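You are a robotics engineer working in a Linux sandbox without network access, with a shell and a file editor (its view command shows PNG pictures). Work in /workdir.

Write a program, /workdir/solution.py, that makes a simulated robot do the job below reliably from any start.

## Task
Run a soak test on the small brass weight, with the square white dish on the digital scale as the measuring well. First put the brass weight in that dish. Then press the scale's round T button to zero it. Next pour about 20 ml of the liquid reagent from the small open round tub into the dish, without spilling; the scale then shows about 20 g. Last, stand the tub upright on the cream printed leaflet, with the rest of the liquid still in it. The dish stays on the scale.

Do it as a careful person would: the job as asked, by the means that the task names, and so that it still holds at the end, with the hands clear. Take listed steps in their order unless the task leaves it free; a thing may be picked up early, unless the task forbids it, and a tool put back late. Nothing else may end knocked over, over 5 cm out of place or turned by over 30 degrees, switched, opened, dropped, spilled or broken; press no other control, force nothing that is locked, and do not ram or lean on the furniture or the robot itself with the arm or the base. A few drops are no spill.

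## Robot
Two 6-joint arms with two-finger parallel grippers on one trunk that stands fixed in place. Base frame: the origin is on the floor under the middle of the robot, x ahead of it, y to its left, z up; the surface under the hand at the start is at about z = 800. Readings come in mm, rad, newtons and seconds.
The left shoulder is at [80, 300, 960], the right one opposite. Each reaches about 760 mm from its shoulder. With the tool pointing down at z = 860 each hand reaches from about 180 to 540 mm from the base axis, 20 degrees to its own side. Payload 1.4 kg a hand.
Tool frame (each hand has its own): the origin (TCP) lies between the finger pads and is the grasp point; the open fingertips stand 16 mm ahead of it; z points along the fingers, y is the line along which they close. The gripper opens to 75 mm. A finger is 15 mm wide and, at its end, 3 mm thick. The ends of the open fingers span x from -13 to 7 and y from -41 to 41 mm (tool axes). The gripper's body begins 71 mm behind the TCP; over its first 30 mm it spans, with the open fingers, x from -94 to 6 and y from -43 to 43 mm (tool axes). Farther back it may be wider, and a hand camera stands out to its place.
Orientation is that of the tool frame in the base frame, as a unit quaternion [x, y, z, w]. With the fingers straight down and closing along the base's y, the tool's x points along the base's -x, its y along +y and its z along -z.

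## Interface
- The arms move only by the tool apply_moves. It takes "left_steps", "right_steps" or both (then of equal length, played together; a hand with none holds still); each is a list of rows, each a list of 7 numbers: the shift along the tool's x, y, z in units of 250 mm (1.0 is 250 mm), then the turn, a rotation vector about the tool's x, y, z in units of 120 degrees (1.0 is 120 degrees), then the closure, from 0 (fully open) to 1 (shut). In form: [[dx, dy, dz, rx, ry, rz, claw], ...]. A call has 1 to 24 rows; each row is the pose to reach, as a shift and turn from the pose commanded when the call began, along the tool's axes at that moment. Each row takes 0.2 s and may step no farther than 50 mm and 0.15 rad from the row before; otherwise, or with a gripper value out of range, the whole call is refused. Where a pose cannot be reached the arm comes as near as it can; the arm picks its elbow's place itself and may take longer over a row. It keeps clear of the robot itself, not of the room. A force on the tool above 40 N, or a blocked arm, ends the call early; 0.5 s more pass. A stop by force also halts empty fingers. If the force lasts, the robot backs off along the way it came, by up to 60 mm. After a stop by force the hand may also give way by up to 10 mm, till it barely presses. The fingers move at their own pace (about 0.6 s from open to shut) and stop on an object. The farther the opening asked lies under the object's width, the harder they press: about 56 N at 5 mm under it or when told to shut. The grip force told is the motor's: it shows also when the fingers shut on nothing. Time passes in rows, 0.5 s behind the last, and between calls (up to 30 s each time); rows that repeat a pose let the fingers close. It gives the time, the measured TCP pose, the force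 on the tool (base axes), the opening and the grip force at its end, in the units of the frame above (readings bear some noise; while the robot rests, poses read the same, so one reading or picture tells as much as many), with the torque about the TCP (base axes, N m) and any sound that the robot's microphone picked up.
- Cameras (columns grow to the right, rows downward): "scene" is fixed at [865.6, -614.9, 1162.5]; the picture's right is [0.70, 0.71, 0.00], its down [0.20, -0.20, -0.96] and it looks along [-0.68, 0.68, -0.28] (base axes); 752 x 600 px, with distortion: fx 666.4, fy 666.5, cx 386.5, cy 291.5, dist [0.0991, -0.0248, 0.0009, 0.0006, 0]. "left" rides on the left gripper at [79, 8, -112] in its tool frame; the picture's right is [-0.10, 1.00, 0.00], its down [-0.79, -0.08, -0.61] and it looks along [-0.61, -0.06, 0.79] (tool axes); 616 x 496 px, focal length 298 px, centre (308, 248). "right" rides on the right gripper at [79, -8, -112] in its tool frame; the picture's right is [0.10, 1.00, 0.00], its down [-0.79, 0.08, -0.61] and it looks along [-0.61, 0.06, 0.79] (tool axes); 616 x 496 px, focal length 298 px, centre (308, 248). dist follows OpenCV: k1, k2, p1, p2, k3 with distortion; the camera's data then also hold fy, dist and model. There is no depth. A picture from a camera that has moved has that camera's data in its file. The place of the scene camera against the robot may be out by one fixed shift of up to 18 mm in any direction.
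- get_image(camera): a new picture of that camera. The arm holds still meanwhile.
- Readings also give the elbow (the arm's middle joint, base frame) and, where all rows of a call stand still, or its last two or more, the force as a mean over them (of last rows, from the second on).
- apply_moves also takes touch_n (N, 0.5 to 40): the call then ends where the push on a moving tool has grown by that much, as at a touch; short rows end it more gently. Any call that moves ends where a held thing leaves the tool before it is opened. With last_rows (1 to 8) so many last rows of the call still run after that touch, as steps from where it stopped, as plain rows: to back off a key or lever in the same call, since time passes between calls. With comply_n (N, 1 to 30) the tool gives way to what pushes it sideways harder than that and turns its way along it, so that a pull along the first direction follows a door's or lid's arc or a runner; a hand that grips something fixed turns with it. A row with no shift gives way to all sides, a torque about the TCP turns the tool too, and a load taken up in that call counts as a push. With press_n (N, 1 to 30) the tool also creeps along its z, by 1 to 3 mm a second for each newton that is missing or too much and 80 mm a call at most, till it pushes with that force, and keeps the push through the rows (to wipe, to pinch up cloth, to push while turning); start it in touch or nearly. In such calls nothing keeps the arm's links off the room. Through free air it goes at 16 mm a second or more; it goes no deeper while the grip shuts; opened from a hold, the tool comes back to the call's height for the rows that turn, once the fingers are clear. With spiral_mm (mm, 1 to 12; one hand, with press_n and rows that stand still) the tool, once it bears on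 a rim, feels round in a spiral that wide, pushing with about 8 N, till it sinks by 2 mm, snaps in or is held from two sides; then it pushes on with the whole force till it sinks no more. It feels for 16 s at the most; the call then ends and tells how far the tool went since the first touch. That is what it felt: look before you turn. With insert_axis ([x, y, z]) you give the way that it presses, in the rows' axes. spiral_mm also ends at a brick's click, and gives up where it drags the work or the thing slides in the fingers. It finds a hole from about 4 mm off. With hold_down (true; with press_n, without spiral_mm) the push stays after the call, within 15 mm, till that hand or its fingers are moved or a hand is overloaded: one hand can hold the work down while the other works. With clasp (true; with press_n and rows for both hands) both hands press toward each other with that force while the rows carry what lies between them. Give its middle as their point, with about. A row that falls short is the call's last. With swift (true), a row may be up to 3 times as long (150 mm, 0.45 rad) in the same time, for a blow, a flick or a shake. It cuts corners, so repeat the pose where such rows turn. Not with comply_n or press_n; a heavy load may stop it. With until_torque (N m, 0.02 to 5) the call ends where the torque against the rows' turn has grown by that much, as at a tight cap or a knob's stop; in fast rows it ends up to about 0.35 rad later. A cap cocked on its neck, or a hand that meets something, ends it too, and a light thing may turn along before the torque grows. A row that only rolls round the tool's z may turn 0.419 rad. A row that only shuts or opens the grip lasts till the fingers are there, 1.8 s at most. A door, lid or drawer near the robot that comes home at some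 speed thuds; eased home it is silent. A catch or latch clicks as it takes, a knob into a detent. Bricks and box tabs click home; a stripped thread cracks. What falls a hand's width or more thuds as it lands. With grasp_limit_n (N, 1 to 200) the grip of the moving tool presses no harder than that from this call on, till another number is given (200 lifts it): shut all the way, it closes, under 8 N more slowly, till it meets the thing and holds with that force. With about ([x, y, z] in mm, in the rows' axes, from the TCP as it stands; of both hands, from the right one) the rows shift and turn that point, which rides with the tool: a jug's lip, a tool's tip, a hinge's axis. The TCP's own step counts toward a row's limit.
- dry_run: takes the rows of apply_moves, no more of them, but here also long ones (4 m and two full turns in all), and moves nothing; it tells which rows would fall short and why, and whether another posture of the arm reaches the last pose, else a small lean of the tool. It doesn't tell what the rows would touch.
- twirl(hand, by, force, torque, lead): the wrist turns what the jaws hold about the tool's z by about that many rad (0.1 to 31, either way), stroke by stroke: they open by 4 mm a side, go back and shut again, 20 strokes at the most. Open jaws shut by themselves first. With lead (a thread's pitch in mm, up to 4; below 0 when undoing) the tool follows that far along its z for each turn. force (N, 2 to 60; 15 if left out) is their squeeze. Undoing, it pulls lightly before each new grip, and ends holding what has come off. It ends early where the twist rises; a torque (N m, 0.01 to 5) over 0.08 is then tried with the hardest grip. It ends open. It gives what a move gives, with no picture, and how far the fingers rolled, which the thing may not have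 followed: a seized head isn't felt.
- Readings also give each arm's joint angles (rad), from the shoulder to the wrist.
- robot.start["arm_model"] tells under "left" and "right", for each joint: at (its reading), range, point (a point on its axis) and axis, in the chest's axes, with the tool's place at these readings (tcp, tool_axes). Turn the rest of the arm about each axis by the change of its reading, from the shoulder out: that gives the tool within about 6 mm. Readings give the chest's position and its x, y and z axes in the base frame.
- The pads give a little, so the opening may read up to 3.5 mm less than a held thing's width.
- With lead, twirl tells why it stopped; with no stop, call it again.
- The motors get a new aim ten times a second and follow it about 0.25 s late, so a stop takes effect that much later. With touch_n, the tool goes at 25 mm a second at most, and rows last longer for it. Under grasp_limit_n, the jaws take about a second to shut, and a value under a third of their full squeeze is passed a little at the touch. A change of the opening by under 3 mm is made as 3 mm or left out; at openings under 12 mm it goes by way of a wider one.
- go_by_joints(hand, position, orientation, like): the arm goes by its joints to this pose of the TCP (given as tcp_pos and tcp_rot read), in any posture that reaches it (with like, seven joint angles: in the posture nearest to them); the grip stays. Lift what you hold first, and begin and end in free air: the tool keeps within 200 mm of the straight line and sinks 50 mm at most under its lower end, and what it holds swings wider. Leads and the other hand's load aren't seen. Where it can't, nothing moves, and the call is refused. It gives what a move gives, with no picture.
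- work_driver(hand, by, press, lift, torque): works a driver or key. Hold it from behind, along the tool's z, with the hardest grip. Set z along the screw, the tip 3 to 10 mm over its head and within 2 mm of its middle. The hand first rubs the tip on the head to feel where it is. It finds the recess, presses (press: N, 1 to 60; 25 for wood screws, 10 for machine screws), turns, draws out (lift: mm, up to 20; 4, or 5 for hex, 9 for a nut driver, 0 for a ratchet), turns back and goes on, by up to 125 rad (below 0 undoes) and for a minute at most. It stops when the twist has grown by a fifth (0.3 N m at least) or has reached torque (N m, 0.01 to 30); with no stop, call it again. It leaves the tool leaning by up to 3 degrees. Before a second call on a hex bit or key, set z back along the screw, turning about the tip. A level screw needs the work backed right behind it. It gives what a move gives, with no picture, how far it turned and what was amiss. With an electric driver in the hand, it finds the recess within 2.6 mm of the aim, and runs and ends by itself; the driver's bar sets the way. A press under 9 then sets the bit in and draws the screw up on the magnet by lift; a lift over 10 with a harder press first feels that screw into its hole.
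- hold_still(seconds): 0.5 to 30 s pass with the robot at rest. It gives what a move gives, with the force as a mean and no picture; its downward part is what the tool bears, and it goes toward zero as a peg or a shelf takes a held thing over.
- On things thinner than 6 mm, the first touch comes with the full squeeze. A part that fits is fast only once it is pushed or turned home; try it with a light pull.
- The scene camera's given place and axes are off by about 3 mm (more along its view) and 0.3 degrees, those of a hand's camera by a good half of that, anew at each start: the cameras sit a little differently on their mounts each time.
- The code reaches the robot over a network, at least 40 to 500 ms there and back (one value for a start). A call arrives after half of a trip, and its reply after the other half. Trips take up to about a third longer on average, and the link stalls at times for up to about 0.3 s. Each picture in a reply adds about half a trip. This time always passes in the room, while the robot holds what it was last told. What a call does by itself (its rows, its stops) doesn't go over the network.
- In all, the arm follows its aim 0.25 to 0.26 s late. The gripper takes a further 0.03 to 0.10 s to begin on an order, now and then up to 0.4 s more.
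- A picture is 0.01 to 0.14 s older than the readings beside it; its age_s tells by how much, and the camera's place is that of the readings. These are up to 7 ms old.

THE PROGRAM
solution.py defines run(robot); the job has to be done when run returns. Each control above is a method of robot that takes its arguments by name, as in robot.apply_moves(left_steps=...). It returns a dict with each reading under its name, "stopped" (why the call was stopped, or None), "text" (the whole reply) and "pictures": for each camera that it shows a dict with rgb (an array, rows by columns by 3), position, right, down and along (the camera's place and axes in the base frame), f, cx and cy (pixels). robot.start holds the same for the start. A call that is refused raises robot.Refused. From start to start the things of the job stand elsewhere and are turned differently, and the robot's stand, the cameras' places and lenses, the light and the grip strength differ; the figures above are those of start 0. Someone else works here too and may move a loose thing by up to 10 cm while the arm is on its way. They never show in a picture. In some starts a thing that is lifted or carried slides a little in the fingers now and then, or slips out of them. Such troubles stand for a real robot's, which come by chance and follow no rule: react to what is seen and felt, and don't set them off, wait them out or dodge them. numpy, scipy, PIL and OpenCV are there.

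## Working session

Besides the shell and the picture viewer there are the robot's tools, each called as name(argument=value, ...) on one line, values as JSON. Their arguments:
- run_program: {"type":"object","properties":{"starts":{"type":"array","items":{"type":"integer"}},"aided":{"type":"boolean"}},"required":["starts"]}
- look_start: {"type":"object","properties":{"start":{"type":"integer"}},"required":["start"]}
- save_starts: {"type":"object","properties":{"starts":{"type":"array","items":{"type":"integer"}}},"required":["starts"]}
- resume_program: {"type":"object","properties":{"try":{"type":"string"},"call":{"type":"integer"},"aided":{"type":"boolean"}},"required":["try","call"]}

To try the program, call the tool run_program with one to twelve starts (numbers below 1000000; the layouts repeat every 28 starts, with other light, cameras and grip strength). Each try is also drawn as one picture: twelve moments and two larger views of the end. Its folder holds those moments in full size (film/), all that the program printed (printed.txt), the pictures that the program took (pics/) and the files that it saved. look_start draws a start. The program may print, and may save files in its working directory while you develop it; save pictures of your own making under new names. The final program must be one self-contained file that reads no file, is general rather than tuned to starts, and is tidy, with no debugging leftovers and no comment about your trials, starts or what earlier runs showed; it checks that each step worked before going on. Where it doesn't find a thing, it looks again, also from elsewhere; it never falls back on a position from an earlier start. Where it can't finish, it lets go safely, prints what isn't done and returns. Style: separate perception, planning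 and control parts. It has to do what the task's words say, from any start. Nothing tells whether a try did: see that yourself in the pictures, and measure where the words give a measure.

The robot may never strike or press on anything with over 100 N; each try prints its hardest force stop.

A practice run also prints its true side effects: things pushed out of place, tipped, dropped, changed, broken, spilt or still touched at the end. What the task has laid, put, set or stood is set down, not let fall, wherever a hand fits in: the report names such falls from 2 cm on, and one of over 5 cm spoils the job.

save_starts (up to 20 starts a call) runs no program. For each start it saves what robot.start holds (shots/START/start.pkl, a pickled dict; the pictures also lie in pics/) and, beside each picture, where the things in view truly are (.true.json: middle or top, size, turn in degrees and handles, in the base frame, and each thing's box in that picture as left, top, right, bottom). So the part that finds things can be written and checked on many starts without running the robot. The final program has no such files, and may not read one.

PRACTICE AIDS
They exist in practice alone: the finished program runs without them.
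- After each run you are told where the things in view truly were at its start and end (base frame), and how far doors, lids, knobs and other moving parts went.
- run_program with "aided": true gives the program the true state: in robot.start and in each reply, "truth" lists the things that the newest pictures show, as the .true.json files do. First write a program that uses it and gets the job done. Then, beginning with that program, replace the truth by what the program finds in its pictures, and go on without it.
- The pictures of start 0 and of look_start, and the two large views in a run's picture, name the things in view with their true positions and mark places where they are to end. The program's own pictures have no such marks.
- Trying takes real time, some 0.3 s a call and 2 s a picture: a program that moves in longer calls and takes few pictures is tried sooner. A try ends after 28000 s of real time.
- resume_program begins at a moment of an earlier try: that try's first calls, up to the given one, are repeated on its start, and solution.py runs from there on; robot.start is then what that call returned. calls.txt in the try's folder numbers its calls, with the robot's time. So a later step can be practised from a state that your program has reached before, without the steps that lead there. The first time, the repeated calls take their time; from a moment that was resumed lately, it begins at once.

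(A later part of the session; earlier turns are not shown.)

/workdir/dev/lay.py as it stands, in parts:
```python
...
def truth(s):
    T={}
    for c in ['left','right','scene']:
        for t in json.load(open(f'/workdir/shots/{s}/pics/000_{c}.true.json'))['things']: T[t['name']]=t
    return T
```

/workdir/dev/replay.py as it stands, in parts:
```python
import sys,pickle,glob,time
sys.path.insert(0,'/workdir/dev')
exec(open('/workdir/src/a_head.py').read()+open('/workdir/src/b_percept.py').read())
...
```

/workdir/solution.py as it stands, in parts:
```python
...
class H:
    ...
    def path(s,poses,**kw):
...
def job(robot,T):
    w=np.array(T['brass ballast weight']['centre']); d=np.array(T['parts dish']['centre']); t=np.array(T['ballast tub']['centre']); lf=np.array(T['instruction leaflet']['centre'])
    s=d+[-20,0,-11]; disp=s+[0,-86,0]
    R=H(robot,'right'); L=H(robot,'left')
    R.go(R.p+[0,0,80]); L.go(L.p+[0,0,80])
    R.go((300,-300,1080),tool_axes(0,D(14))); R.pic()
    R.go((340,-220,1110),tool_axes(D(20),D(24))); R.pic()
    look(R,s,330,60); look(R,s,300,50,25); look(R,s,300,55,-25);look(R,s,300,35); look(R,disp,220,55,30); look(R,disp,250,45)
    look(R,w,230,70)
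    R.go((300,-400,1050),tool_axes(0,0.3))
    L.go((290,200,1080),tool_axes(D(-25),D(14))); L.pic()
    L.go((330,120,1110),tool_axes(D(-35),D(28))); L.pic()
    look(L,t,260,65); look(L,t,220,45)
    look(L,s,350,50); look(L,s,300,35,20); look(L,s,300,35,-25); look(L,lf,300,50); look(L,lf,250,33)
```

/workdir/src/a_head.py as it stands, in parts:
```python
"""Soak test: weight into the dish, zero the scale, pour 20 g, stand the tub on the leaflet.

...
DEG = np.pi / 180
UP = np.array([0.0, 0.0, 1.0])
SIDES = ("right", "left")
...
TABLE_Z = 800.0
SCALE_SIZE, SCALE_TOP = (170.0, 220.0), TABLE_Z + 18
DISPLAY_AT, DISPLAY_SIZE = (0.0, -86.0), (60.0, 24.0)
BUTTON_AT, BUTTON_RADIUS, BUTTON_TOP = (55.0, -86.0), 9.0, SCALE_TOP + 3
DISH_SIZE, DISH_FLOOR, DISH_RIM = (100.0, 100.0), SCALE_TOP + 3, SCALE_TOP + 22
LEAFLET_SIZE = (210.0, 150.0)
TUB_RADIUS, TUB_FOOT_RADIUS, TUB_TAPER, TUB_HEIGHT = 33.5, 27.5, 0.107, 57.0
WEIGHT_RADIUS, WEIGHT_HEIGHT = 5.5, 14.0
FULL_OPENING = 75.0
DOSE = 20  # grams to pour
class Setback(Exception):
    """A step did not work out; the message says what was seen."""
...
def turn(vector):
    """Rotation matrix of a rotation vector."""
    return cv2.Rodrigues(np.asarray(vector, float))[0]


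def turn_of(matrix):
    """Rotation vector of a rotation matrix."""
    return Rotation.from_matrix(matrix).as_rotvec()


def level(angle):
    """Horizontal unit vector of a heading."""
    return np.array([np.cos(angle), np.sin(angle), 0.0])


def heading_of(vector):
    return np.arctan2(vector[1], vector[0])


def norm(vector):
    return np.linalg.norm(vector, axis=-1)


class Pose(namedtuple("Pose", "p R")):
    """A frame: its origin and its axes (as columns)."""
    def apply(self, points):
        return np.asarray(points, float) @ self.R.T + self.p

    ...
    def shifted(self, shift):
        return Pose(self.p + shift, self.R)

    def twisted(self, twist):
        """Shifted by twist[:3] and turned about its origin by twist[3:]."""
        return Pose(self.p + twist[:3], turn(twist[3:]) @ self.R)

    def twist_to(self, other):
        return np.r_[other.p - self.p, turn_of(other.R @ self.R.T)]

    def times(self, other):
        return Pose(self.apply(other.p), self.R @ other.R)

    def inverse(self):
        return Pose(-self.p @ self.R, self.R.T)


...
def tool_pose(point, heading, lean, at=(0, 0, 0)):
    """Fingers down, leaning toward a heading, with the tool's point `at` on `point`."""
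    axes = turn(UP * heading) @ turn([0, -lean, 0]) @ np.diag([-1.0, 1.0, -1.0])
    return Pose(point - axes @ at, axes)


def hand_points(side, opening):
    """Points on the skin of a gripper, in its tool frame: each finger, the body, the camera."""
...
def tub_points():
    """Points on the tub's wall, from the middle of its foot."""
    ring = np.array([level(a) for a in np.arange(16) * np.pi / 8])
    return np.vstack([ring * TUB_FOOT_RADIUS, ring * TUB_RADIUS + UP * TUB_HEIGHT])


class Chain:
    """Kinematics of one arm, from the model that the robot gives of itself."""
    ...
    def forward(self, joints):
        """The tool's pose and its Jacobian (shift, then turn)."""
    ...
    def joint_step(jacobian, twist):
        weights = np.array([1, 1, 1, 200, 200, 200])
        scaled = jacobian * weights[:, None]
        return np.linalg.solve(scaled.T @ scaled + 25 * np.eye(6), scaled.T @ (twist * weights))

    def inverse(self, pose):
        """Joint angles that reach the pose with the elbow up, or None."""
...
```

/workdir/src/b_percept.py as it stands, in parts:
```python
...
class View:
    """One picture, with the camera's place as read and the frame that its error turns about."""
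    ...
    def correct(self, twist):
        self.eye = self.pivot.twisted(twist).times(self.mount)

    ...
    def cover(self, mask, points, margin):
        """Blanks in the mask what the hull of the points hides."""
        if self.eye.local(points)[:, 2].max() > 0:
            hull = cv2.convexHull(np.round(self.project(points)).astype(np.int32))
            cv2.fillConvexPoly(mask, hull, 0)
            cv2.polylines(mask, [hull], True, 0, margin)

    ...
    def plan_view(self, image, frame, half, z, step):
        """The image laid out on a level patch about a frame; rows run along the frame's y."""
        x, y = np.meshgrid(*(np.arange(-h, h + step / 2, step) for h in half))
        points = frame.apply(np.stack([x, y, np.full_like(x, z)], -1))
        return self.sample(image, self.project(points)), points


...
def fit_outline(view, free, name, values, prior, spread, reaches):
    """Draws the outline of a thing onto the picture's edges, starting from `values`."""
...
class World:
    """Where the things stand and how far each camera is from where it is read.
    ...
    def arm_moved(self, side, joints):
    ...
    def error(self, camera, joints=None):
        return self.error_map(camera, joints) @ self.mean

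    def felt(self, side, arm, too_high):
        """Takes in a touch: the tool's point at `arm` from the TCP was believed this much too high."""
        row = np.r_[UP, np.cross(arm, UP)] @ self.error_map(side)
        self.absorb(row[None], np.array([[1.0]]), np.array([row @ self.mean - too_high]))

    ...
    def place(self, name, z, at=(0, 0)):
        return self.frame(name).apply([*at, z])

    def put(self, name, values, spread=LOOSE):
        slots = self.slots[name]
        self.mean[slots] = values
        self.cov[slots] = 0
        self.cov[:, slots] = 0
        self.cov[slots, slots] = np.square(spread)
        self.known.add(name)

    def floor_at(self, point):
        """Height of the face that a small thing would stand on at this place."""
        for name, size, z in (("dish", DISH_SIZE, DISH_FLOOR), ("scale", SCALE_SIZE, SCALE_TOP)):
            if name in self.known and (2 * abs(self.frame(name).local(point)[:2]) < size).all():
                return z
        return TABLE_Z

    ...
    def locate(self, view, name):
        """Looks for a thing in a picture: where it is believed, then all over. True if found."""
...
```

```bash
cd /workdir/src; cat > c_display.py <<'E'
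# The display's characters: width of the cell and the middle lines of the strokes.
SIX = [(9.6, 12.2), (8.4, 13.6), (6.4, 14.1), (3.6, 12.8), (2.3, 9), (2.3, 6), (3.4, 2.4),
       (6.2, 1), (9, 2.2), (9.9, 4.9), (9, 7.5), (6.5, 8.6), (3.8, 7.6), (2.5, 5.5)]


def oval(x, y, half_width, half_height):
    return [(x + half_width * np.cos(a), y + half_height * np.sin(a))
            for a in np.linspace(0, 2 * np.pi, 17)]


GLYPHS = {
    "0": (12.2, [[(6.1, 14.1), (3.5, 13), (2.3, 9.8), (2.3, 5.3), (3.5, 2.1), (6.1, 1), (8.7, 2.1),
                  (9.9, 5.3), (9.9, 9.8), (8.7, 13), (6.1, 14.1)]]),
    "1": (12.2, [[(2.6, 11.4), (5.8, 13.8), (6.6, 13.8), (6.6, 1)], [(2.6, 1), (10.4, 1)]]),
    "2": (12.2, [[(2.3, 11.4), (3.3, 13.2), (6, 14.1), (8.6, 13.3), (9.6, 11), (8.4, 8.3),
                  (4.2, 4.7), (2.1, 1.2), (10.2, 1.2)]]),
    "3": (12.2, [[(2.2, 11.6), (3.4, 13.4), (6, 14.1), (8.6, 13.3), (9.4, 11.2), (8.2, 8.7),
                  (5.3, 7.8), (8.6, 6.9), (9.8, 4.4), (8.8, 1.9), (6, 1), (3.2, 1.8), (2, 3.8)]]),
    "4": (12.2, [[(8.6, 1), (8.6, 13.8), (7.6, 13.8), (1.5, 4.7), (1.5, 4.2), (11, 4.2)]]),
    "5": (12.2, [[(9.7, 13.9), (3, 13.9), (2.6, 7.6), (4.4, 8.6), (6.8, 8.8), (9.1, 7.6), (10, 5),
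                  (9, 2.1), (6.1, 1), (3.4, 1.7), (2.2, 3.6)]]),
    "6": (12.2, [SIX]),
    "7": (12.2, [[(2, 13.9), (10, 13.9), (7, 9), (5.4, 5), (4.9, 1)]]),
    "8": (12.2, [oval(6.1, 11.1, 3.5, 3.0), oval(6.1, 4.4, 3.9, 3.4)]),
    "9": (12.2, [[(12.2 - x, 15.1 - y) for x, y in SIX]]),
    "-": (7.3, [[(2.1, 5.8), (5.2, 5.8)]]),
    " ": (6.1, []),
    "g": (13.4, [oval(6.3, 5.9, 3.8, 4.8),
                 [(10.4, 10.6), (10.4, 0), (9.4, -2.6), (6.6, -3.6), (4, -3), (2.9, -1.8)]]),
}


class Display:
    """Reads the scale's display by comparing it with every number that it might show."""

    STEP, HALF, SLACK, BASELINE, STROKE = 0.5, (27.0, 10.5), 2.5, -5.4, 2.6
    NUMBERS = range(-45, 100)

    def __init__(self):
        self.patterns = [self.drawn(f"{number} g") for number in self.NUMBERS]

    def drawn(self, text):
        fine = 4 / self.STEP
        size = [int(2 * half / self.STEP) + 1 for half in self.HALF]
        canvas = np.zeros((4 * size[1], 4 * size[0]), np.uint8)
        x = -sum(GLYPHS[character][0] for character in text) / 2
        for width, strokes in (GLYPHS[character] for character in text):
            lines = [np.round((np.array(stroke) + [x, self.BASELINE] + self.HALF) * fine + 1.5)
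                     for stroke in strokes]
            cv2.polylines(canvas, [line.astype(np.int32) for line in lines], False, 1,
                          int(self.STROKE * fine))
            x += width
        return cv2.resize(canvas.astype(np.float32), size, interpolation=cv2.INTER_AREA)

    def ink(self, view, scale):
        """How much darker than its ground the display is, in plan view; None if it is hidden."""
        frame = Pose(scale.apply([*DISPLAY_AT, 0]), scale.R)
        patch = [frame, np.add(self.HALF, self.SLACK), SCALE_TOP + 0.3, self.STEP]
        if view.plan_view(view.free, *patch)[0][:, 10:-10].mean() < 0.98:
            return None
        green = view.plan_view(view.rgb[..., 1].astype(np.float32), *patch)[0]
        green = cv2.GaussianBlur(green, (0, 0), 0.8)
        disc = cv2.getStructuringElement(cv2.MORPH_ELLIPSE, (15, 15))
        return cv2.morphologyEx(green, cv2.MORPH_BLACKHAT, disc)

    def read(self, view, scale):
        """The number shown and how clear it is: the misfit of the next best over its own."""
        ink = self.ink(view, scale)
        if ink is None:
            return None, 0.0
        misfits = [[1 - cv2.matchTemplate(ink, cv2.GaussianBlur(pattern, (0, 0), blur),
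                                          cv2.TM_CCOEFF_NORMED).max() for pattern in self.patterns]
                   for blur in (1.2, 2.0)]
        misfit = np.array(min(misfits, key=min))
        best, second = np.argsort(misfit)[:2]
        if misfit[best] > 0.25:
            return None, 0.0
        return self.NUMBERS[best], misfit[second] / misfit[best]


E
cat > d_plan.py <<'E'
# ----------------------------------------------------------------------------- planning

WEIGHT_GRIP = np.array([-2.0, 0.0, 10.5])  # tool point that goes on the weight's middle
TUB_GRIP = np.array([-3.0, 0.0, 2.0])      # tool point that goes on the tub's axis...
TUB_GRIP_HEIGHT = 31.0                     # ...this high above its foot
FINGERTIP = np.array([3.0, 0.0, 16.0])
WEIGHT_OPENING = 40.0
TUB_STANDOFFS = (85.0, 50.0, 0.0)
STEEPEST_POUR = 80 * DEG

# Where the tub's lip hangs, the heading of the hand, and the way that the tub tips from that.
Pour = namedtuple("Pour", "spot heading aside")


def hand_skin(side, opening):
    """The gripper's points, with more between them so that nothing fits through."""
    return np.vstack([np.unique((part[:, None] + part).reshape(-1, 3) / 2, axis=0)
                      for part in hand_points(side, opening)])


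def lowest_gap(points, z):
    return points[:, 2].min() - z


def line_between(start, end, shares):
    twist = start.twist_to(end)
    return [start.twisted(twist * share) for share in shares]


class Planner:
    """Chooses poses that an arm can reach with room around the hand. Moves nothing."""

    def __init__(self, world):
        self.world, self.chains = world, world.chains

    def joints_for(self, side, pose):
        """Joint readings at which the tool truly has this pose, or None."""
        joints = None
        for _ in range(2):
            joints = self.chains[side].inverse(pose.twisted(-self.world.error(side, joints)))
            if joints is None:
                break
        return joints

    def reaches(self, side, *poses):
        return all(self.joints_for(side, pose) is not None for pose in poses)

    def obstacles(self, points, ignore=()):
        """For each standing thing: how far the points are beside it, and the height of its top."""
        for name, size, top in (("scale", SCALE_SIZE, BUTTON_TOP), ("dish", DISH_SIZE, DISH_RIM),
                                ("tub", None, TABLE_Z + TUB_HEIGHT)):
            if name in self.world.known and name not in ignore:
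                local = abs(self.world.frame(name).local(points)[:, :2])
                yield (norm(local) - TUB_RADIUS if size is None
                       else (local - np.divide(size, 2)).max(1)), top

    def room(self, points, ignore=()):
        """Least distance from the points to the table and to what stands on it."""
        gaps = [np.maximum(beside, points[:, 2] - top).min()
                for beside, top in self.obstacles(points, ignore)]
        return min(gaps + [np.inf if "table" in ignore else lowest_gap(points, TABLE_Z)])

    def route(self, side, start, end, skin, margin):
        """Poses to pass on the way to `end`: straight if there is room, else over the top."""
        needed = min(margin, *(self.room(pose.apply(skin)) - 1 for pose in (start, end)))
        lowest = min(start.p[2], end.p[2])
        for height in (0, 15, 30, 45, 60, 80, 100, 130):
            stops = [start] + [pose.shifted(UP * (lowest + height - pose.p[2]))
                               for pose in (start, end) if pose.p[2] < lowest + height - 1] + [end]
            passed = [pose for leg in zip(stops, stops[1:])
                      for pose in line_between(*leg, np.linspace(0, 1, 15))]
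            if (all(self.room(pose.apply(skin)) >= needed for pose in passed)
                    and self.reaches(side, *stops[1:-1])):
                return stops[1:]
        raise Setback("no free way for the %s hand" % side)

    def nearer_side(self, point):
        return sorted(SIDES, key=lambda side: self.chains[side].radius(point))

    # -- looking

    def surveys(self, side):
        """Poses that between them show all the table within an arm's reach."""
        inward = 1 if side == "right" else -1
        for azimuth, radius, height, lean in ((18, 290, 290, 23), (0, 230, 220, 6),
                                              (40, 300, 280, 26), (35, 230, 220, 6),
                                              (-15, 290, 290, 23), (-30, 230, 220, 6)):
            point = self.chains[side].points[0] + level(inward * azimuth * DEG) * radius
            yield tool_pose(np.r_[point[:2], TABLE_Z + height], inward * azimuth * DEG, lean * DEG)

    def viewpoints(self, side, target, distances, elevations, swings=(0,)):
        """Poses whose camera sees the target in the part of its picture that the fingers leave."""
        skin = hand_skin(side, FULL_OPENING)
        for swing, distance, elevation in itertools.product(swings, distances, elevations):
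            heading = self.chains[side].azimuth(target) + swing * DEG
            back = UP * np.sin(elevation * DEG) - level(heading) * np.cos(elevation * DEG)
            pose = tool_pose(target + back * distance, heading, (77 - elevation) * DEG,
                             hand_points(side, 0)[3].mean(0))
            if self.room(pose.apply(skin)) > 30 and self.reaches(side, pose):
                yield pose

    def display_viewpoints(self, side, busy):
        """Poses that see the display past the points in `busy`, and keep clear of them."""
        target = self.world.place("scale", SCALE_TOP, DISPLAY_AT)
        outward = 1 if side == "right" else -1
        skin, eye = hand_skin(side, 0)[::3], hand_points(side, 0)[3].mean(0)
        corners = [self.world.place("scale", SCALE_TOP, np.add(DISPLAY_AT, (x, 0)))
                   for x in (-25, 25)]
        for elevations in ((40,), (52,), (33,)):
            for swing in (45, 25, 60, 5):
                for pose in self.viewpoints(side, target, (230, 280), elevations, [outward * swing]):
                    sight = np.vstack([np.linspace(corner, pose.apply(eye), 15) for corner in corners])
                    if (norm(pose.apply(skin)[:, None] - busy).min() > 55
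                            and norm(sight[:, None] - busy).min() > 20):
                        yield pose
                        break

    # -- the weight and the button

    def weight_pose(self, side, point, lean, hover, ignore):
        """A grip pose for the weight at a point, with room for the open fingers, or None."""
        skin = hand_skin(side, WEIGHT_OPENING)
        options = []
        for swing in (0, 20, -20, 40, -40, 60, -60):
            heading = self.chains[side].azimuth(point) + swing * DEG
            pose = tool_pose(point, heading, lean, WEIGHT_GRIP)
            room = min(self.room(pose.apply(skin), ignore), 12)
            if room > 2 and self.reaches(side, pose.shifted(UP * hover), pose):
                options.append((room, pose))
                if room == 12:
                    break
        return max(options, key=lambda option: option[0])[1] if options else None

    def weight_pick(self, side, lean):
        point = self.world.place("weight", 0)
        floor = self.world.floor_at(point)
        ignore = ("table",) if floor == TABLE_Z else ("table", "scale")
        return self.weight_pose(side, point + UP * (floor + WEIGHT_HEIGHT / 2), lean, 45, ignore)

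    def weight_drop(self, side, lean):
        middle = self.world.place("dish", DISH_FLOOR + WEIGHT_HEIGHT / 2)
        point = middle - level(self.chains[side].azimuth(middle)) * 8
        return self.weight_pose(side, point, lean, 45, ("scale", "dish"))

    def weight_hand(self):
        """The hand and the lean that serve both to take the weight and to set it in the dish."""
        for side in self.nearer_side(self.world.place("weight", 0)):
            for lean in np.arange(15, 51, 5) * DEG:
                if self.weight_drop(side, lean - 2 * DEG) and self.weight_pick(side, lean):
                    return side, lean
        raise Setback("no hand reaches both the weight and the dish")

    def button_press(self, side):
        point = self.world.place("scale", BUTTON_TOP, BUTTON_AT)
        skin = hand_skin(side, 0)
        for lean, swing in itertools.product(np.arange(15, 51, 5), (0, 25, -25)):
            heading = self.chains[side].azimuth(point) + swing * DEG
            pose = tool_pose(point, heading, lean * DEG, FINGERTIP)
            if (self.room(pose.apply(skin), ("scale",)) > 10
                    and self.reaches(side, pose.shifted(UP * 50), pose)):
                return pose
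        raise Setback("the button is out of reach")

    # -- the tub; `hold` is the tool's pose in the frame of the tub's foot

    def tub_stance(self, side, foot, hold):
        """A frame for the standing tub at which the open hand has room to come and go, or None."""
        skin = hand_skin(side, FULL_OPENING)
        options = []
        for swing in (0, 12, -12, 25, -25, 40, -40):
            tub = Pose(foot, turn(UP * (self.chains[side].azimuth(foot) + swing * DEG)))
            grip = tub.times(hold)
            poses = [grip.shifted(-grip.R[:, 2] * standoff) for standoff in TUB_STANDOFFS]
            room = min(*(self.room(pose.apply(skin), ("tub", "table")) for pose in poses), 12)
            if room > 3 and self.reaches(side, *poses, grip.shifted(UP * 60)):
                options.append((room, tub))
                if room == 12:
                    break
        return max(options, key=lambda option: option[0])[1] if options else None

    def leaflet_stance(self, side, hold):
        middle = self.world.place("leaflet", TABLE_Z)
        for nearer in (0, 15, 30):
            tub = self.tub_stance(side, middle - level(self.chains[side].azimuth(middle)) * nearer, hold)
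            if tub and self.room(tub.apply(tub_points()), ("tub", "table")) > 8:
                return tub
        return None

    def pour_pose(self, side, pour, hold, tilt):
        """The tool's pose with the tub tipped over its lip, as low over the dish as is safe."""
        axes = turn(level(pour.heading + pour.aside + np.pi / 2) * tilt) @ turn(UP * pour.heading)
        lip = level(pour.aside) * TUB_RADIUS + UP * TUB_HEIGHT
        tub = Pose(np.r_[pour.spot, DISH_RIM + 25] - axes @ lip, axes)
        points = np.vstack([tub.apply(tub_points()),
                            tub.times(hold).apply(hand_skin(side, 2 * TUB_RADIUS))])
        lift = max([(top + 16 - np.maximum(beside - 15, 0) - points[:, 2]).max()
                    for beside, top in self.obstacles(points, ("tub",))] + [0])
        return tub.shifted(UP * lift).times(hold)

    def pour(self, side, hold):
        """A way to tip the tub so that the stream passes ahead of the lower finger, or None."""
        middle = self.world.place("dish", 0)
        azimuth = self.chains[side].azimuth(middle)
        inward = 1 if side == "right" else -1
        for steepest in (STEEPEST_POUR, STEEPEST_POUR - 12 * DEG):
            for aside, nearer, swing in itertools.product((62, 70, 78, 86), (6, 20), (0, -15, -30)):
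                heading, aside = azimuth + inward * swing * DEG, inward * aside * DEG
                spot = middle - level(azimuth) * nearer - level(heading + aside) * 6
                pour = Pour(spot[:2], heading, aside)
                if all(self.reaches(side, self.pour_pose(side, pour, hold, share * steepest))
                       for share in (1, 0.7, 0.35, 0)):
                    return pour
        return None

    def tub_hand(self):
        """The hand and the hold that serve to take the tub, to pour and to set it down."""
        foot = self.world.place("tub", TABLE_Z)
        for side in self.nearer_side(self.world.place("leaflet", 0)):
            for lean in (55, 50, 58, 44):
                hold = tool_pose(UP * TUB_GRIP_HEIGHT, 0, lean * DEG, TUB_GRIP)
                if (self.tub_stance(side, foot, hold) and self.leaflet_stance(side, hold)
                        and self.pour(side, hold)):
                    return side, hold
        raise Setback("no hand reaches the tub, the dish and the leaflet")


E
cat > e_control.py <<'E'
# ----------------------------------------------------------------------------- control

class Arm:
    """Moves one hand to true poses, in spite of its soft joints and their friction."""

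    FRICTION = np.array([4, 9, 8, 5, 5, 5]) * 1e-3  # how far a joint trails its command

    def __init__(self, rig, side):
        self.rig, self.side, self.chain = rig, side, rig.world.chains[side]
        self.aim = self.read
        self.opening = FULL_OPENING
        self.trend = np.zeros(6)  # the way that each joint last moved
        self.load = np.zeros((0, 3))  # points of the held thing, in the tool frame

    def reading(self, name):
        return self.rig.readings[f"{self.side}_{name}"]

    @property
    def read(self):
        return Pose(np.array(self.reading("tcp_pos")),
                    Rotation.from_quat(self.reading("tcp_rot")).as_matrix())

    @property
    def joints(self):
        return np.array(self.reading("joint angles"))[Chain.JOINTS]

    @property
    def width(self):
        return self.reading("width")

    @property
    def pose(self):
        """Where the tool truly is, as far as the pictures have told."""
        return self.read.twisted(self.rig.world.error(self.side))

    @property
    def skin(self):
        return np.vstack([hand_skin(self.side, max(self.opening, self.width)), self.load])

    def send(self, aims, **options):
        """Plays a list of commanded poses; gives the reason if the call was stopped."""
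        claw = 1 - self.opening / FULL_OPENING
        rows = [[*(self.aim.local(aim.p) / 250).tolist(),
                 *(turn_of(self.aim.R.T @ aim.R) / (120 * DEG)).tolist(), claw] for aim in aims]
        before = self.joints
        self.rig.call("apply_moves", **{self.side + "_steps": rows}, **options)
        change = self.joints - before
        self.trend = np.where(abs(change) > 0.0015, np.sign(change), self.trend)
        stopped = self.rig.readings["stopped"]
        self.aim = Pose(self.read.p, self.aim.R) if stopped else aims[-1]
        if stopped:
            self.trend = np.zeros(6)
            if norm(turn_of(self.aim.R @ self.read.R.T)) > 3 * DEG:
                self.aim = self.read
        return stopped

    def aim_for(self, target):
        """The pose to command so that the tool comes to rest on the target."""
        joints = self.rig.planner.joints_for(self.side, target)
        read = target.twisted(-self.rig.world.error(self.side, joints))
        jacobian = self.chain.forward(self.joints)[1]
        way = self.chain.joint_step(jacobian, self.read.twist_to(read))
        lag = self.chain.joint_step(jacobian, self.read.twist_to(self.aim))
        if joints is not None and norm(way) > 0.1:
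            way, jacobian = joints - self.joints, self.chain.forward(joints)[1]
        lag += self.FRICTION * np.where(abs(way) > 0.002, np.sign(way) - self.trend, 0)
        return read.twisted(jacobian @ np.clip(lag, -0.03, 0.03))

    def move(self, target, pace=30.0):
        """Straight to the target, easing in and out, at about `pace` mm a row."""
        end = self.aim_for(target)
        twist = self.aim.twist_to(end)
        length = max(norm(twist[:3]), 330 * norm(twist[3:]))
        count = int(max(min(length / pace + 1, 22), length / 30) + 1)
        shares = (1 - np.cos(np.pi * np.arange(1, count + 1) / count)) / 2
        aims = line_between(self.aim, end, shares) + [end] * (length > 60)
        for first in range(0, len(aims), 24):
            stopped = self.send(aims[first:first + 24])
            if stopped:
                raise Setback(f"the {self.side} hand was {stopped}")

    def travel(self, target, pace=30.0, margin=20.0):
        """To the target, clear of the things on the table."""
        for stop in self.rig.planner.route(self.side, self.pose, target, self.skin, margin):
            self.move(stop, pace)

    def settle(self, target, tolerance=1.5):
        """Works off what a move has left over."""
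        for _ in range(4):
            twist = self.pose.twist_to(target)
            if norm(twist[:3]) < tolerance and norm(twist[3:]) < 1.2 * DEG:
                break
            self.move(target, 8)

    def set_opening(self, opening):
        self.opening = opening
        self.send([self.aim])

    def grip(self, force):
        self.opening = 0.0
        self.send([self.aim], grasp_limit_n=force)
        self.rig.wait(0.5)

    def lower_onto(self, gap, force):
        """Goes down till the hand bears on something that is believed to lie `gap` below.

        Gives how much of the gap was left. Friction can feign a touch, so one that comes
        early is tried again.
        """
        top, strikes = self.read.p[2], 0
        while strikes < 2:
            height = self.read.p[2]
            depth = gap - (top - height) + 16
            rows = int(np.clip(depth / 1.5, 2, 24))
            stopped = self.send([self.aim.shifted(-UP * depth * (k + 1) / rows) for k in range(rows)],
                                touch_n=force + 2 * strikes)
            left = gap - (top - self.read.p[2])
            if left < -10:
                raise Setback(f"the {self.side} hand met nothing below it")
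            if left < 2.5 or not stopped:
                break
            strikes += height - self.read.p[2] < 1.5
        return left


class Rig:
    """The robot with its latest readings, both arms, and what is known of the table."""

    def __init__(self, robot):
        self.robot, self.readings = robot, robot.start
        self.world = World({side: Chain(robot.start, side) for side in SIDES})
        self.planner = Planner(self.world)
        self.arms = {side: Arm(self, side) for side in SIDES}
        self.mounts = {side: self.arms[side].read.local(robot.start["pictures"][side]["position"])
                       for side in SIDES}

    def call(self, control, **arguments):
        try:
            self.readings = getattr(self.robot, control)(**arguments)
        except self.robot.Refused as refusal:
            raise Setback(f"{control} was refused: {refusal}")
        for side, arm in self.arms.items():
            self.world.arm_moved(side, arm.joints)

    def wait(self, seconds):
        self.call("hold_still", seconds=seconds)

    def view(self, camera):
        """A new picture, taken at rest, with the hands and what they hold blanked out."""
        own = self.arms.get(camera)
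        for _ in range(4):
            picture = self.robot.get_image(camera=camera)["pictures"][camera]
            if not own or norm(own.read.local(picture["position"]) - self.mounts[camera]) < 0.8:
                break
            self.wait(0.5)
        view = View(camera, picture, own and own.read)
        view.correct(self.world.error(camera))
        for side, arm in self.arms.items():
            for part in hand_points(side, arm.width)[:3 if arm is own else 4]:
                view.cover(view.free, arm.pose.apply(part), 5)
        view.bare = view.free.copy()
        for arm in self.arms.values():
            if len(arm.load):
                view.cover(view.free, arm.pose.apply(arm.load), 9)
        return view

    def look(self, camera, *names):
        """Takes a picture and gives those of the named things that it shows."""
        view = self.view(camera)
        return {name for name in World.THINGS if name in names and self.world.locate(view, name)}


E
cat > f_task.py <<'E'
# ----------------------------------------------------------------------------- task

class Job:
    """The four steps; each checks its own result and is tried again after a setback."""

    def __init__(self, robot):
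        self.rig = Rig(robot)
        self.world, self.planner, self.arms = self.rig.world, self.rig.planner, self.rig.arms
        self.display = Display()
        self.carrier = None  # the arm that holds the tub
        self.hold = None     # its tool's pose in the frame of the tub's foot
        self.tub_home = None
        self.poured = 0

    # -- finding and reading

    def park(self, side):
        self.arms[side].travel(next(self.planner.surveys(side)))

    def overview(self, side, name, swings=(0, 20, -20)):
        """Looks at a thing from a little way off; True if it is seen."""
        distances = (230, 280, 340) if name in ("weight", "tub") else (310, 260, 360)
        target = self.world.place(name, SCALE_TOP)
        pose = next(self.planner.viewpoints(side, target, distances, (55, 45, 65, 36, 74), swings), None)
        if pose is None:
            return False
        self.arms[side].travel(pose)
        return name in self.rig.look(side, *self.standing())

    def standing(self):
        return [name for name in World.THINGS if name != "tub" or self.carrier is None]

    def find(self, name):
        """Makes sure that a thing's place is known, searching from place to place if it is not."""
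        if name in self.world.known or name in self.rig.look("scene", *self.standing()):
            return
        for side in SIDES:
            if self.arms[side] is not self.carrier:
                for pose in self.planner.surveys(side):
                    self.arms[side].travel(pose)
                    if name in self.rig.look(side, *self.standing()):
                        return
                self.park(side)
        if name not in self.rig.look("scene", *self.standing()):
            raise Setback(f"the {name} is nowhere to be seen")

    def confirm(self, side, name):
        """Sees a thing with this hand's camera; one that is gone from its place is sought anew."""
        for _ in range(2):
            self.find(name)
            if any(self.overview(side, name, swings) for swings in ((0, 20, -20), (30, -30))):
                return
            self.world.known.discard(name)
        raise Setback(f"the {side} camera does not find the {name}")

    def grams(self, side):
        """What the display shows, by this hand's camera or else the scene's; None if unclear."""
        for camera in (side, "scene", side):
            view = self.rig.view(camera)
            self.world.locate(view, "scale")
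            number, clearness = self.display.read(view, self.world.frame("scale"))
            if clearness > 1.25:
                return number
        return None

    def check_display(self, side, busy=np.zeros((1, 3))):
        """Brings a hand's camera to where it reads the display clearly, and gives the number."""
        for pose in itertools.islice(self.planner.display_viewpoints(side, busy), 6):
            self.arms[side].travel(pose)
            view = self.rig.view(side)
            if self.world.locate(view, "scale"):
                self.world.locate(view, "dish")
                number, clearness = self.display.read(view, self.world.frame("scale"))
                if clearness > 1.6:
                    return number
        raise Setback("the display cannot be read")

    def survey(self):
        self.rig.look("scene", *World.THINGS)
        for arm in self.arms.values():
            arm.move(arm.pose.shifted(UP * 70))
        for side in SIDES:
            self.park(side)
            self.rig.look(side, "leaflet", "scale")
            self.rig.look(side, *World.THINGS)
        for name in World.THINGS:
            self.find(name)

    # -- the weight

    def weight_in_dish(self):
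        return self.world.floor_at(self.world.place("weight", 0)) == DISH_FLOOR

    def take_weight(self, arm, lean):
        arm.set_opening(WEIGHT_OPENING)
        for height in (45, 14):
            for _ in range(4):
                grip = self.planner.weight_pick(arm.side, lean)
                if grip is None:
                    raise Setback("the weight lies where the hand cannot take it")
                arm.travel(grip.shifted(UP * height), margin=8)
                arm.settle(grip.shifted(UP * height))
                expected = self.world.place("weight", 0)
                if not self.rig.look(arm.side, "weight"):
                    raise Setback("the weight is not under the hand")
                if norm(self.world.place("weight", 0) - expected) < 8:
                    break
        floor = self.world.floor_at(self.world.place("weight", 0))
        grip = self.planner.weight_pick(arm.side, lean) or grip
        arm.settle(grip.shifted(UP * 10))
        left = arm.lower_onto(lowest_gap(arm.pose.apply(arm.skin), floor), 5)
        if left > 9:
            raise Setback("the fingers met something above the table")
        self.world.felt(arm.side, arm.pose.R @ FINGERTIP, left)
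        for _ in range(3):
            if not self.rig.look(arm.side, "weight"):
                raise Setback("the weight is not between the fingers")
            off = (self.world.place("weight", 0) - arm.pose.apply(WEIGHT_GRIP)) * [1, 1, 0]
            if norm(off) > 12:
                raise Setback("the weight is not between the fingers")
            target = arm.pose.shifted(off + UP * (1.5 - lowest_gap(arm.pose.apply(arm.skin), floor)))
            if norm(off) < 2:
                break
            arm.settle(target)
        arm.grip(15)
        arm.load = WEIGHT_GRIP + np.array(list(itertools.product((-7, 7), repeat=3)))
        arm.move(arm.pose.shifted(UP * 22), 6)
        self.check_weight_held(arm)

    def check_weight_held(self, arm):
        if not 6 < arm.width < 17:
            raise Setback(f"the weight is not in the fingers, which read {arm.width} mm")

    def set_weight_down(self, arm, lean):
        for height in (38, 32):
            drop = self.planner.weight_drop(arm.side, lean)
            if drop is None:
                raise Setback("the dish is out of reach")
            arm.travel(drop.shifted(UP * height), 15, margin=10)
            self.check_weight_held(arm)
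            if "dish" not in self.rig.look(arm.side, "scale", "dish"):
                self.rig.look("scene", "scale", "dish")
        drop = self.planner.weight_drop(arm.side, lean) or drop
        arm.settle(drop.shifted(UP * 32), 5)
        arm.move(drop.shifted(UP * 12), 6)
        self.check_weight_held(arm)
        arm.lower_onto(arm.pose.p[2] - drop.p[2], 4)
        self.release(arm, 28.0, UP * 45)

    def release(self, arm, opening, retreat):
        arm.set_opening(opening)
        arm.load = arm.load[:0]
        arm.move(arm.pose.shifted(retreat), 8)

    def weight_step(self):
        self.find("weight")
        side = self.planner.nearer_side(self.world.place("weight", 0))[0]
        self.confirm(side, "dish")
        self.confirm(side, "weight")
        if not self.weight_in_dish():
            side, lean = self.planner.weight_hand()
            self.take_weight(self.arms[side], lean)
            self.world.known.discard("weight")
            self.set_weight_down(self.arms[side], lean)
            self.world.put("weight", np.r_[self.world.place("dish", 0)[:2], 0])
            self.confirm(side, "weight")
            if not self.weight_in_dish():
                raise Setback("the weight is not in the dish")

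    # -- the button

    def zero_step(self):
        self.find("scale")
        side = self.planner.nearer_side(self.world.place("scale", 0, BUTTON_AT))[0]
        arm = self.arms[side]
        arm.set_opening(0.0)
        self.confirm(side, "scale")
        for force in (6, 9, 13):
            for height in (45, 14):
                arm.travel(self.planner.button_press(side).shifted(UP * height), margin=12)
                self.rig.look(side, "scale", "dish")
                arm.settle(self.planner.button_press(side).shifted(UP * height), 2)
            arm.lower_onto(arm.pose.apply(FINGERTIP)[2] - BUTTON_TOP, force)
            arm.move(arm.pose.shifted(UP * 40))
            shown = self.check_display(side)
            if shown == 0:
                return
        raise Setback(f"the scale shows {shown} g after its button was pressed")

    # -- the tub

    def take_tub(self):
        self.find("tub")
        self.find("leaflet")
        side = self.planner.nearer_side(self.world.place("leaflet", 0))[0]
        self.confirm(side, "dish")
        self.confirm(side, "tub")
        side, hold = self.planner.tub_hand()
        arm = self.arms[side]
        arm.set_opening(FULL_OPENING)

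        def approach(standoff):
            tub = self.planner.tub_stance(side, self.world.place("tub", TABLE_Z), hold)
            if tub is None:
                raise Setback("the tub stands where the hand cannot take it")
            grip = tub.times(hold)
            return grip.shifted(-grip.R[:, 2] * standoff)

        for standoff in TUB_STANDOFFS:
            if standoff == TUB_STANDOFFS[0]:
                arm.travel(approach(standoff))
            else:
                arm.move(approach(standoff), 7)
            expected = self.world.place("tub", 0)
            if "tub" not in self.rig.look(side, "scale", "leaflet", "tub"):
                raise Setback("the tub is not ahead of the hand")
            if norm(self.world.place("tub", 0) - expected) > 10:
                raise Setback("the tub has been moved")
            arm.settle(approach(standoff))
        self.tub_home = self.world.place("tub", TABLE_Z)
        arm.grip(15)
        if not 58 < arm.width < 69:
            raise Setback(f"the tub is not in the fingers, which read {arm.width} mm")
        self.carrier = arm
        self.world.known.discard("tub")
        self.set_hold(Pose(self.tub_home, turn(UP * heading_of(arm.pose.R[:, 2])))
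                      .inverse().times(arm.pose))
        self.check_tub_held()
        arm.move(arm.pose.shifted(UP * 25), 4)
        self.check_tub_held()

    def set_hold(self, hold):
        self.hold, self.carrier.load = hold, hold.local(tub_points())

    def check_tub_held(self):
        """Sees how the tub sits in the fingers now."""
        arm = self.carrier
        if arm.width < 50:
            self.carrier, arm.load = None, arm.load[:0]
            raise Setback("the tub has left the fingers")
        self.set_hold(seen_hold(self.rig.view(arm.side), self.hold) or self.hold)

    def pour_step(self):
        if self.carrier is None:
            self.take_tub()
        arm = self.carrier
        watcher = next(side for side in SIDES if side != arm.side)

        def planned():
            pour = self.planner.pour(arm.side, self.hold)
            if pour is None:
                raise Setback("the dish is out of reach for pouring")
            return pour

        def pose_at(tilt):
            return self.planner.pour_pose(arm.side, pour, self.hold, tilt)

        pour = planned()
        sweep = np.vstack([pose_at(tilt).apply(arm.skin[::4]) for tilt in np.linspace(0, 1.3, 5)])
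        self.poured = self.check_display(watcher, sweep)
        arm.travel(pose_at(0), 8, margin=12)
        self.check_tub_held()
        if "dish" not in self.rig.look(watcher, "scale", "dish"):
            self.rig.look("scene", "scale", "dish")
        pour = planned()
        arm.settle(pose_at(0), 4)
        tilt = 0.0
        try:
            while self.poured < DOSE:
                tilt += next_tilt_step(tilt, self.poured)
                if tilt > STEEPEST_POUR + 8 * DEG or not self.planner.reaches(arm.side, pose_at(tilt)):
                    raise Setback(f"the tub tips no farther, with {self.poured} g poured")
                arm.move(pose_at(tilt), 8)
                self.watch_flow(watcher)
        finally:
            for back in np.arange(tilt - 20 * DEG, -20 * DEG, -20 * DEG):
                arm.move(pose_at(max(back, 0)), 20)
        self.poured = self.grams(watcher) or self.poured

    def watch_flow(self, watcher):
        """Waits till the display stands still or shows the dose."""
        for _ in range(12):
            self.rig.wait(1.0 if self.poured else 0.5)
            shown = self.grams(watcher)
            if shown is None or not self.poured - 1 <= shown <= self.poured + 15:
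                raise Setback("the display cannot be followed")
            steady, self.poured = shown == self.poured, shown
            if steady or shown >= DOSE:
                return

    def stand_tub(self, stance):
        """Sets the held tub down at what `stance` gives, which is asked again after each look."""
        arm = self.carrier
        for height in (35, 14):
            arm.travel(stance().shifted(UP * height).times(self.hold), 8, margin=12)
            self.rig.look(arm.side, "leaflet")
            self.check_tub_held()
        tub = stance()
        arm.settle(tub.shifted(UP * 10).times(self.hold), 4)
        arm.lower_onto(lowest_gap(arm.pose.apply(arm.load), TABLE_Z), 4)
        foot = arm.pose.apply(self.hold.inverse().p)
        self.carrier = None
        self.release(arm, FULL_OPENING, -arm.pose.R[:, 2] * TUB_STANDOFFS[0])
        self.world.put("tub", np.r_[foot[:2], 0])

    def tub_on_leaflet(self):
        off = self.world.frame("leaflet").local(self.world.place("tub", 0))[:2]
        return (abs(off) + TUB_FOOT_RADIUS < np.divide(LEAFLET_SIZE, 2)).all()

    def leaflet_step(self):
        if self.carrier is None:
            self.take_tub()
        side = self.carrier.side
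        self.find("leaflet")

        def stance():
            tub = self.planner.leaflet_stance(side, self.hold)
            if tub is None:
                raise Setback("the leaflet is out of reach")
            return tub

        self.stand_tub(stance)
        self.confirm(side, "tub")
        if not self.tub_on_leaflet():
            raise Setback("the tub does not stand on the leaflet")

    # -- the whole

    def recover(self):
        """Brings the hands into a state from which a step can begin again."""
        for arm in self.arms.values():
            if arm is self.carrier:
                continue
            if len(arm.load) and arm.width > 5:
                bottom = arm.pose.apply(WEIGHT_GRIP) - UP * WEIGHT_HEIGHT / 2
                arm.lower_onto(bottom[2] - self.world.floor_at(bottom), 4)
                self.release(arm, 28.0, UP * 45)
            arm.load = arm.load[:0]
            if arm.pose.p[2] < TABLE_Z + 100:
                arm.set_opening(max(arm.opening, min(arm.width + 12, FULL_OPENING)))
                arm.move(arm.pose.shifted(UP * 20 - arm.pose.R[:, 2] * 60), 10)
            self.park(arm.side)

    def let_go(self):
        """Leaves the hands empty and clear of everything."""
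        if self.carrier:
            side = self.carrier.side
            self.stand_tub(lambda: self.planner.tub_stance(side, self.tub_home, self.hold))
        self.recover()

    def run(self):
        steps = [("put the weight in the dish", self.weight_step),
                 ("zero the scale", self.zero_step),
                 (f"pour {DOSE} g into the dish", self.pour_step),
                 ("stand the tub on the leaflet", self.leaflet_step)]
        steps.insert(0, ("find the things", self.survey))
        setbacks = 0
        try:
            while steps and setbacks < 5:
                try:
                    steps[0][1]()
                    steps, setbacks = steps[1:], 0
                except Setback as setback:
                    print(f"Trying to {steps[0][0]}: {setback}.")
                    setbacks += 1
                    self.recover()
            self.let_go()
        except Setback as setback:
            print(f"Stopped: {setback}.")
        if steps:
            print("Not done:", "; ".join(name for name, _ in steps) + ".")
        else:
            print(f"Done; the scale shows {self.poured} g.")


def run(robot):
    Job(robot).run()
E
cat >> b_percept.py <<'E'
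def seen_hold(view, hold):
    """The tool's pose in the held tub's frame, from the hand's own picture; None if unclear."""
    foot = Pose(UP * TABLE_Z, np.eye(3))
    view.pivot = foot.times(hold)
    spread = np.diag(np.r_[5, 2, 5, 2 * DEG, 8 * DEG, 0.1 * DEG, [1e-3] * 3] ** 2)
    starts = [np.r_[0, 0, rise, 0, pitch * DEG, np.zeros(4)]
              for rise, pitch in itertools.product((0, 5, -5), (0, 8, -8))]
    fits = [fit_outline(view, view.bare, "tub", start, np.zeros(9), spread, (12, 8, 5, 3, 2, 2))
            for start in starts]
    fit = max(filter(None, fits), key=lambda fit: fit.share, default=None)
    return hold.twisted(fit.values[:6]) if fit and fit.share > 0.6 else None


E
python3 - <<'E'
d=open('d_plan.py').read()
d=d.replace('''class Planner:''','''def next_tilt_step(tilt, poured):
    """How much farther to tip the tub: briskly till it runs, then by less and less."""
    if poured == 0:
        return (8 if tilt < 15 * DEG else 3) * DEG
    grams_per_degree = 2.6
    return np.clip((DOSE - poured) / grams_per_degree * 0.8, 0.5, 3) * DEG


class Planner:''')
open('d_plan.py','w').write(d)
E
cat > z_debug.py <<'E'


# ---- development only
import pickle as _pk, traceback as _tb, time as _tm
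np.set_printoptions(suppress=True, linewidth=200, precision=1)
_LOG = []; _F = open('debug.txt', 'w'); _J = {}
def _d(*a): print(*a, file=_F, flush=True)
def _wrap(cls, name, after):
    f = getattr(cls, name)
    def g(self, *a, **k):
        r = f(self, *a, **k); after(self, r, *a, **k); return r
    setattr(cls, name, g)
def _mv(s, r, target, *a, **k):
    t = s.pose.twist_to(target); _d('%.1f' % s.rig.readings['clock'], 'move', s.side, target.p, 'left', t[:3], t[3:] / DEG, 'w', s.width, 'q3 %.2f' % s.joints[2], 'F', s.reading('force'))
_wrap(Arm, 'move', _mv)
_wrap(Arm, 'send', lambda s, r, *a, **k: r and _d('   stop', r[:90], s.pose.p, s.reading('force')))
_wrap(Arm, 'lower_onto', lambda s, r, *a, **k: _d('   lower', a, 'left %.1f' % r, s.reading('force')))
_wrap(Arm, 'grip', lambda s, r, *a, **k: _d('   grip', s.width, s.reading('finger_force')))
def _ti(s, r, view, name, fit): _d('   saw', view.camera, name, '%.2f/%.2f' % (fit.share, fit.seen), s.frame(name).p[:2], 'err', s.error(view.camera)[:3], s.error(view.camera)[3:] / DEG)
_wrap(World, 'take_in', _ti)
def _rd(s, r, view, scale):
    _d('   read', view.camera, r[0], '%.2f' % r[1]); ink = s.ink(view, scale)
    if ink is not None: _LOG.append(('ink', view.camera, r, ink))
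_wrap(Display, 'read', _rd)
def _vw(s, r, cam):
    _d('  view', cam, len(_LOG)); _LOG.append(('view', cam, {k: v for k, v in s.readings.items() if k not in ('pictures', 'text')}, dict(s.world.__dict__, mean=s.world.mean.copy(), cov=s.world.cov.copy(), known=set(s.world.known), joints=dict(s.world.joints), chains=None), cv2.imencode('.png', r.rgb)[1], cv2.imencode('.png', r.free)[1], tuple(r.pivot), tuple(r.mount), r.focal, r.centre, r.lens))
_wrap(Rig, 'view', _vw)
def _sh(s, r, hold): _d('   hold', hold.p, turn_of(hold.R @ tool_pose(UP, 0, 55 * DEG).R.T) / DEG)
_wrap(Job, 'set_hold', _sh)
_wrap(Planner, 'pour', lambda s, r, *a: _d('   pour', r and (r.spot, r.heading / DEG, r.aside / DEG)))
_wrap(Planner, 'weight_hand', lambda s, r, *a: _d('   weight hand', r[0], r[1] / DEG))
_nts = next_tilt_step
def next_tilt_step(tilt, poured, *a): _d('   TILT %.1f' % (tilt / DEG), poured); return _nts(tilt, poured, *a)
_si = Setback.__init__
def _sb(s, m): _d('SETBACK', m); _si(s, m)
Setback.__init__ = _sb
def run(robot):
    try: Job(robot).run()
    except Exception: _d(_tb.format_exc()); print(_tb.format_exc()[-600:])
    _pk.dump((_LOG, {k: v for k, v in robot.start.items() if k != 'pictures'}), open('log.pkl', 'wb'))
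E
cat > ../build.sh <<'E'
#!/bin/sh
cd /workdir/src
cat a_head.py b_percept.py c_display.py d_plan.py e_control.py f_task.py > ../clean.py
if [ "$1" = clean ]; then cp ../clean.py ../solution.py; else cat ../clean.py z_debug.py > ../solution.py; fi
python3 -m py_compile ../solution.py
E
chmod +x ../build.sh; ../build.sh
cat > ../dev/plan_test.py <<'E'
import sys,pickle,time
sys.path.insert(0,'/workdir/dev'); from lay import truth
exec(open('/workdir/clean.py').read())
np.set_printoptions(suppress=True,linewidth=200,precision=0)
for s in range(28):
    st=pickle.load(open(f'/workdir/shots/{s}/start.pkl','rb')); T=truth(s); W=World({x:Chain(st,x) for x in SIDES}); P=Planner(W); t=time.time()
    d=T['parts dish']['centre']; W.put('dish',(d[0],d[1],0)); W.put('scale',(d[0]-20,d[1],0)); W.put('leaflet',(d[0]+120,d[1]+240,.1))
    W.put('tub',(*T['ballast tub']['centre'][:2],0)); W.put('weight',(*T['brass ballast weight']['centre'][:2],0))
    try:
        side,lean=P.weight_hand(); b=P.button_press('right'); ts,hold=P.tub_hand(); pour=P.pour(ts,hold)
        skin=np.vstack([hand_skin(ts,67),hold.local(tub_points())])
        sweep=np.vstack([P.pour_pose(ts,pour,hold,a).apply(skin[::4]) for a in np.linspace(0,1.3,5)])
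        V=list(P.display_viewpoints('right',sweep))
        lipz=[P.pour_pose(ts,pour,hold,a*DEG).apply(hold.local(level(pour.aside)*33.5+UP*57))[2] for a in (0,30,45,60,75)]
        print(s,d[:2],side,round(lean/DEG),'button',round(np.arccos(-b.R[2,2])/DEG),ts,round(np.arccos(-hold.R[2,2])/DEG),'pour',pour.spot-d[:2],round((pour.heading-W.chains[ts].azimuth(np.array(d)))/DEG),round(pour.aside/DEG),np.array(lipz),'leaf',P.leaflet_stance(ts,hold).p[:2]-W.place('leaflet',0)[:2],len(V),V and V[0].p,'%.1fs'%(time.time()-t))
    except Setback as e: print(s,e)
print([P.reaches(x,p) for x in SIDES for p in P.surveys(x)])
E
OMP_NUM_THREADS=1 python3 ../dev/plan_test.py
```

```text
0 [470.0, -150.0] right 15 button 15 left 55 pour [-11.  20.] 0 -62 [913. 902. 892. 878. 869.] leaf [0. 0.] 6 [ 396. -298.  954.] 1.3s
1 [570.0, -150.0] right 20 button 25 left 55 pour [-2.  9.] 0 -78 [913. 902. 892. 879. 873.] leaf [0. 0.] 8 [ 494. -296.  954.] 2.2s
2 [470.0, -100.0] right 15 button 15 left 55 pour [-3. 10.] 0 -62 [913. 902. 892. 879. 869.] leaf [0. 0.] 5 [ 403. -254.  954.] 1.3s
3 [520.0, -150.0] right 15 button 15 left 55 pour [-2. 10.] 0 -70 [913. 902. 892. 879. 870.] leaf [0. 0.] 6 [ 444. -297.  954.] 1.5s
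4 [570.0, 0.0] right 30 button 30 left 55 pour [-5.  9.] 0 -62 [913. 902. 892. 879. 869.] leaf [0. 0.] 3 [ 533. -167.  954.] 1.8s
5 [520.0, -150.0] right 15 button 15 left 55 pour [-2. 10.] 0 -70 [913. 902. 892. 879. 870.] leaf [0. 0.] 6 [ 444. -297.  954.] 1.5s
6 [570.0, -150.0] right 20 button 25 left 55 pour [-2.  9.] 0 -78 [913. 902. 892. 879. 873.] leaf [0. 0.] 8 [ 494. -296.  954.] 2.1s
7 [520.0, -150.0] right 15 button 15 left 55 pour [-2. 10.] 0 -70 [913. 902. 892. 879. 870.] leaf [0. 0.] 6 [ 444. -297.  954.] 1.3s
8 [520.0, -50.0] right 20 button 20 left 55 pour [-4. 10.] 0 -62 [913. 902. 892. 879. 869.] leaf [0. 0.] 4 [ 459. -207.  954.] 1.0s
9 [520.0, -50.0] right 20 button 20 left 55 pour [-4. 10.] 0 -62 [913. 902. 892. 879. 869.] leaf [0. 0.] 4 [ 459. -207.  954.] 1.0s
10 [470.0, -200.0] right 15 button 15 left 55 pour [-10.  21.] 0 -70 [913. 902. 892. 879. 870.] leaf [0. 0.] 8 [ 388. -341.  954.] 1.2s
11 [520.0, -150.0] right 15 button 15 left 55 pour [-2. 10.] 0 -70 [913. 902. 892. 879. 870.] leaf [0. 0.] 6 [ 444. -297.  954.] 0.9s
12 [570.0, -150.0] right 20 button 25 left 55 pour [-2.  9.] 0 -78 [913. 902. 892. 879. 873.] leaf [0. 0.] 8 [ 494. -296.  954.] 1.4s
13 [470.0, -200.0] right 15 button 15 left 55 pour [-10.  21.] 0 -70 [913. 902. 892. 879. 870.] leaf [0. 0.] 8 [ 388. -341.  954.] 1.2s
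14 [520.0, -150.0] right 15 button 15 left 55 pour [-2. 10.] 0 -70 [913. 902. 892. 879. 870.] leaf [0. 0.] 6 [ 444. -297.  954.] 1.3s
15 [520.0, -200.0] right 15 button 15 left 55 pour [-1.  9.] 0 -78 [913. 902. 892. 879. 876.] leaf [0. 0.] 8 [ 438. -340.  954.] 1.5s
16 [520.0, -150.0] right 15 button 15 left 55 pour [-2. 10.] 0 -70 [913. 902. 892. 879. 870.] leaf [0. 0.] 6 [ 444. -297.  954.] 1.1s
17 [570.0, -200.0] right 15 button 25 left 58 pour [-10.  19.] 0 -86 [913. 902. 892. 881. 885.] leaf [0. 0.] 9 [ 514. -312.  922.] 3.4s
18 [520.0, -150.0] right 15 button 15 left 55 pour [-2. 10.] 0 -70 [913. 902. 892. 879. 870.] leaf [0. 0.] 6 [ 444. -297.  954.] 1.3s
19 [520.0, -100.0] right 15 button 15 left 55 pour [-14.  19.] 0 -62 [913. 902. 892. 878. 869.] leaf [0. 0.] 5 [ 451. -253.  954.] 1.0s
20 [470.0, -200.0] right 15 button 15 left 55 pour [-10.  21.] 0 -70 [913. 902. 892. 879. 870.] leaf [0. 0.] 8 [ 388. -341.  954.] 1.2s
21 [520.0, -150.0] right 15 button 15 left 55 pour [-2. 10.] 0 -70 [913. 902. 892. 879. 870.] leaf [0. 0.] 6 [ 444. -297.  954.] 1.2s
22 [520.0, -200.0] right 15 button 15 left 55 pour [-1.  9.] 0 -78 [913. 902. 892. 879. 876.] leaf [0. 0.] 8 [ 438. -340.  954.] 1.2s
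23 [520.0, -150.0] right 15 button 15 left 55 pour [-2. 10.] 0 -70 [913. 902. 892. 879. 870.] leaf [0. 0.] 6 [ 444. -297.  954.] 1.1s
24 [520.0, -150.0] right 15 button 15 left 55 pour [-2. 10.] 0 -70 [913. 902. 892. 879. 870.] leaf [0. 0.] 6 [ 444. -297.  954.] 1.2s
25 [520.0, -150.0] right 15 button 15 left 55 pour [-2. 10.] 0 -70 [913. 902. 892. 879. 870.] leaf [0. 0.] 6 [ 444. -297.  954.] 1.0s
26 [520.0, -150.0] right 15 button 15 left 55 pour [-2. 10.] 0 -70 [913. 902. 892. 879. 870.] leaf [0. 0.] 6 [ 444. -297.  954.] 0.9s
27 [520.0, -50.0] right 20 button 20 left 55 pour [-4. 10.] 0 -62 [913. 902. 892. 879. 869.] leaf [0. 0.] 4 [ 459. -207.  954.] 0.9s
[True, True, True, True, True, True, True, True, True, True, True, True]
```

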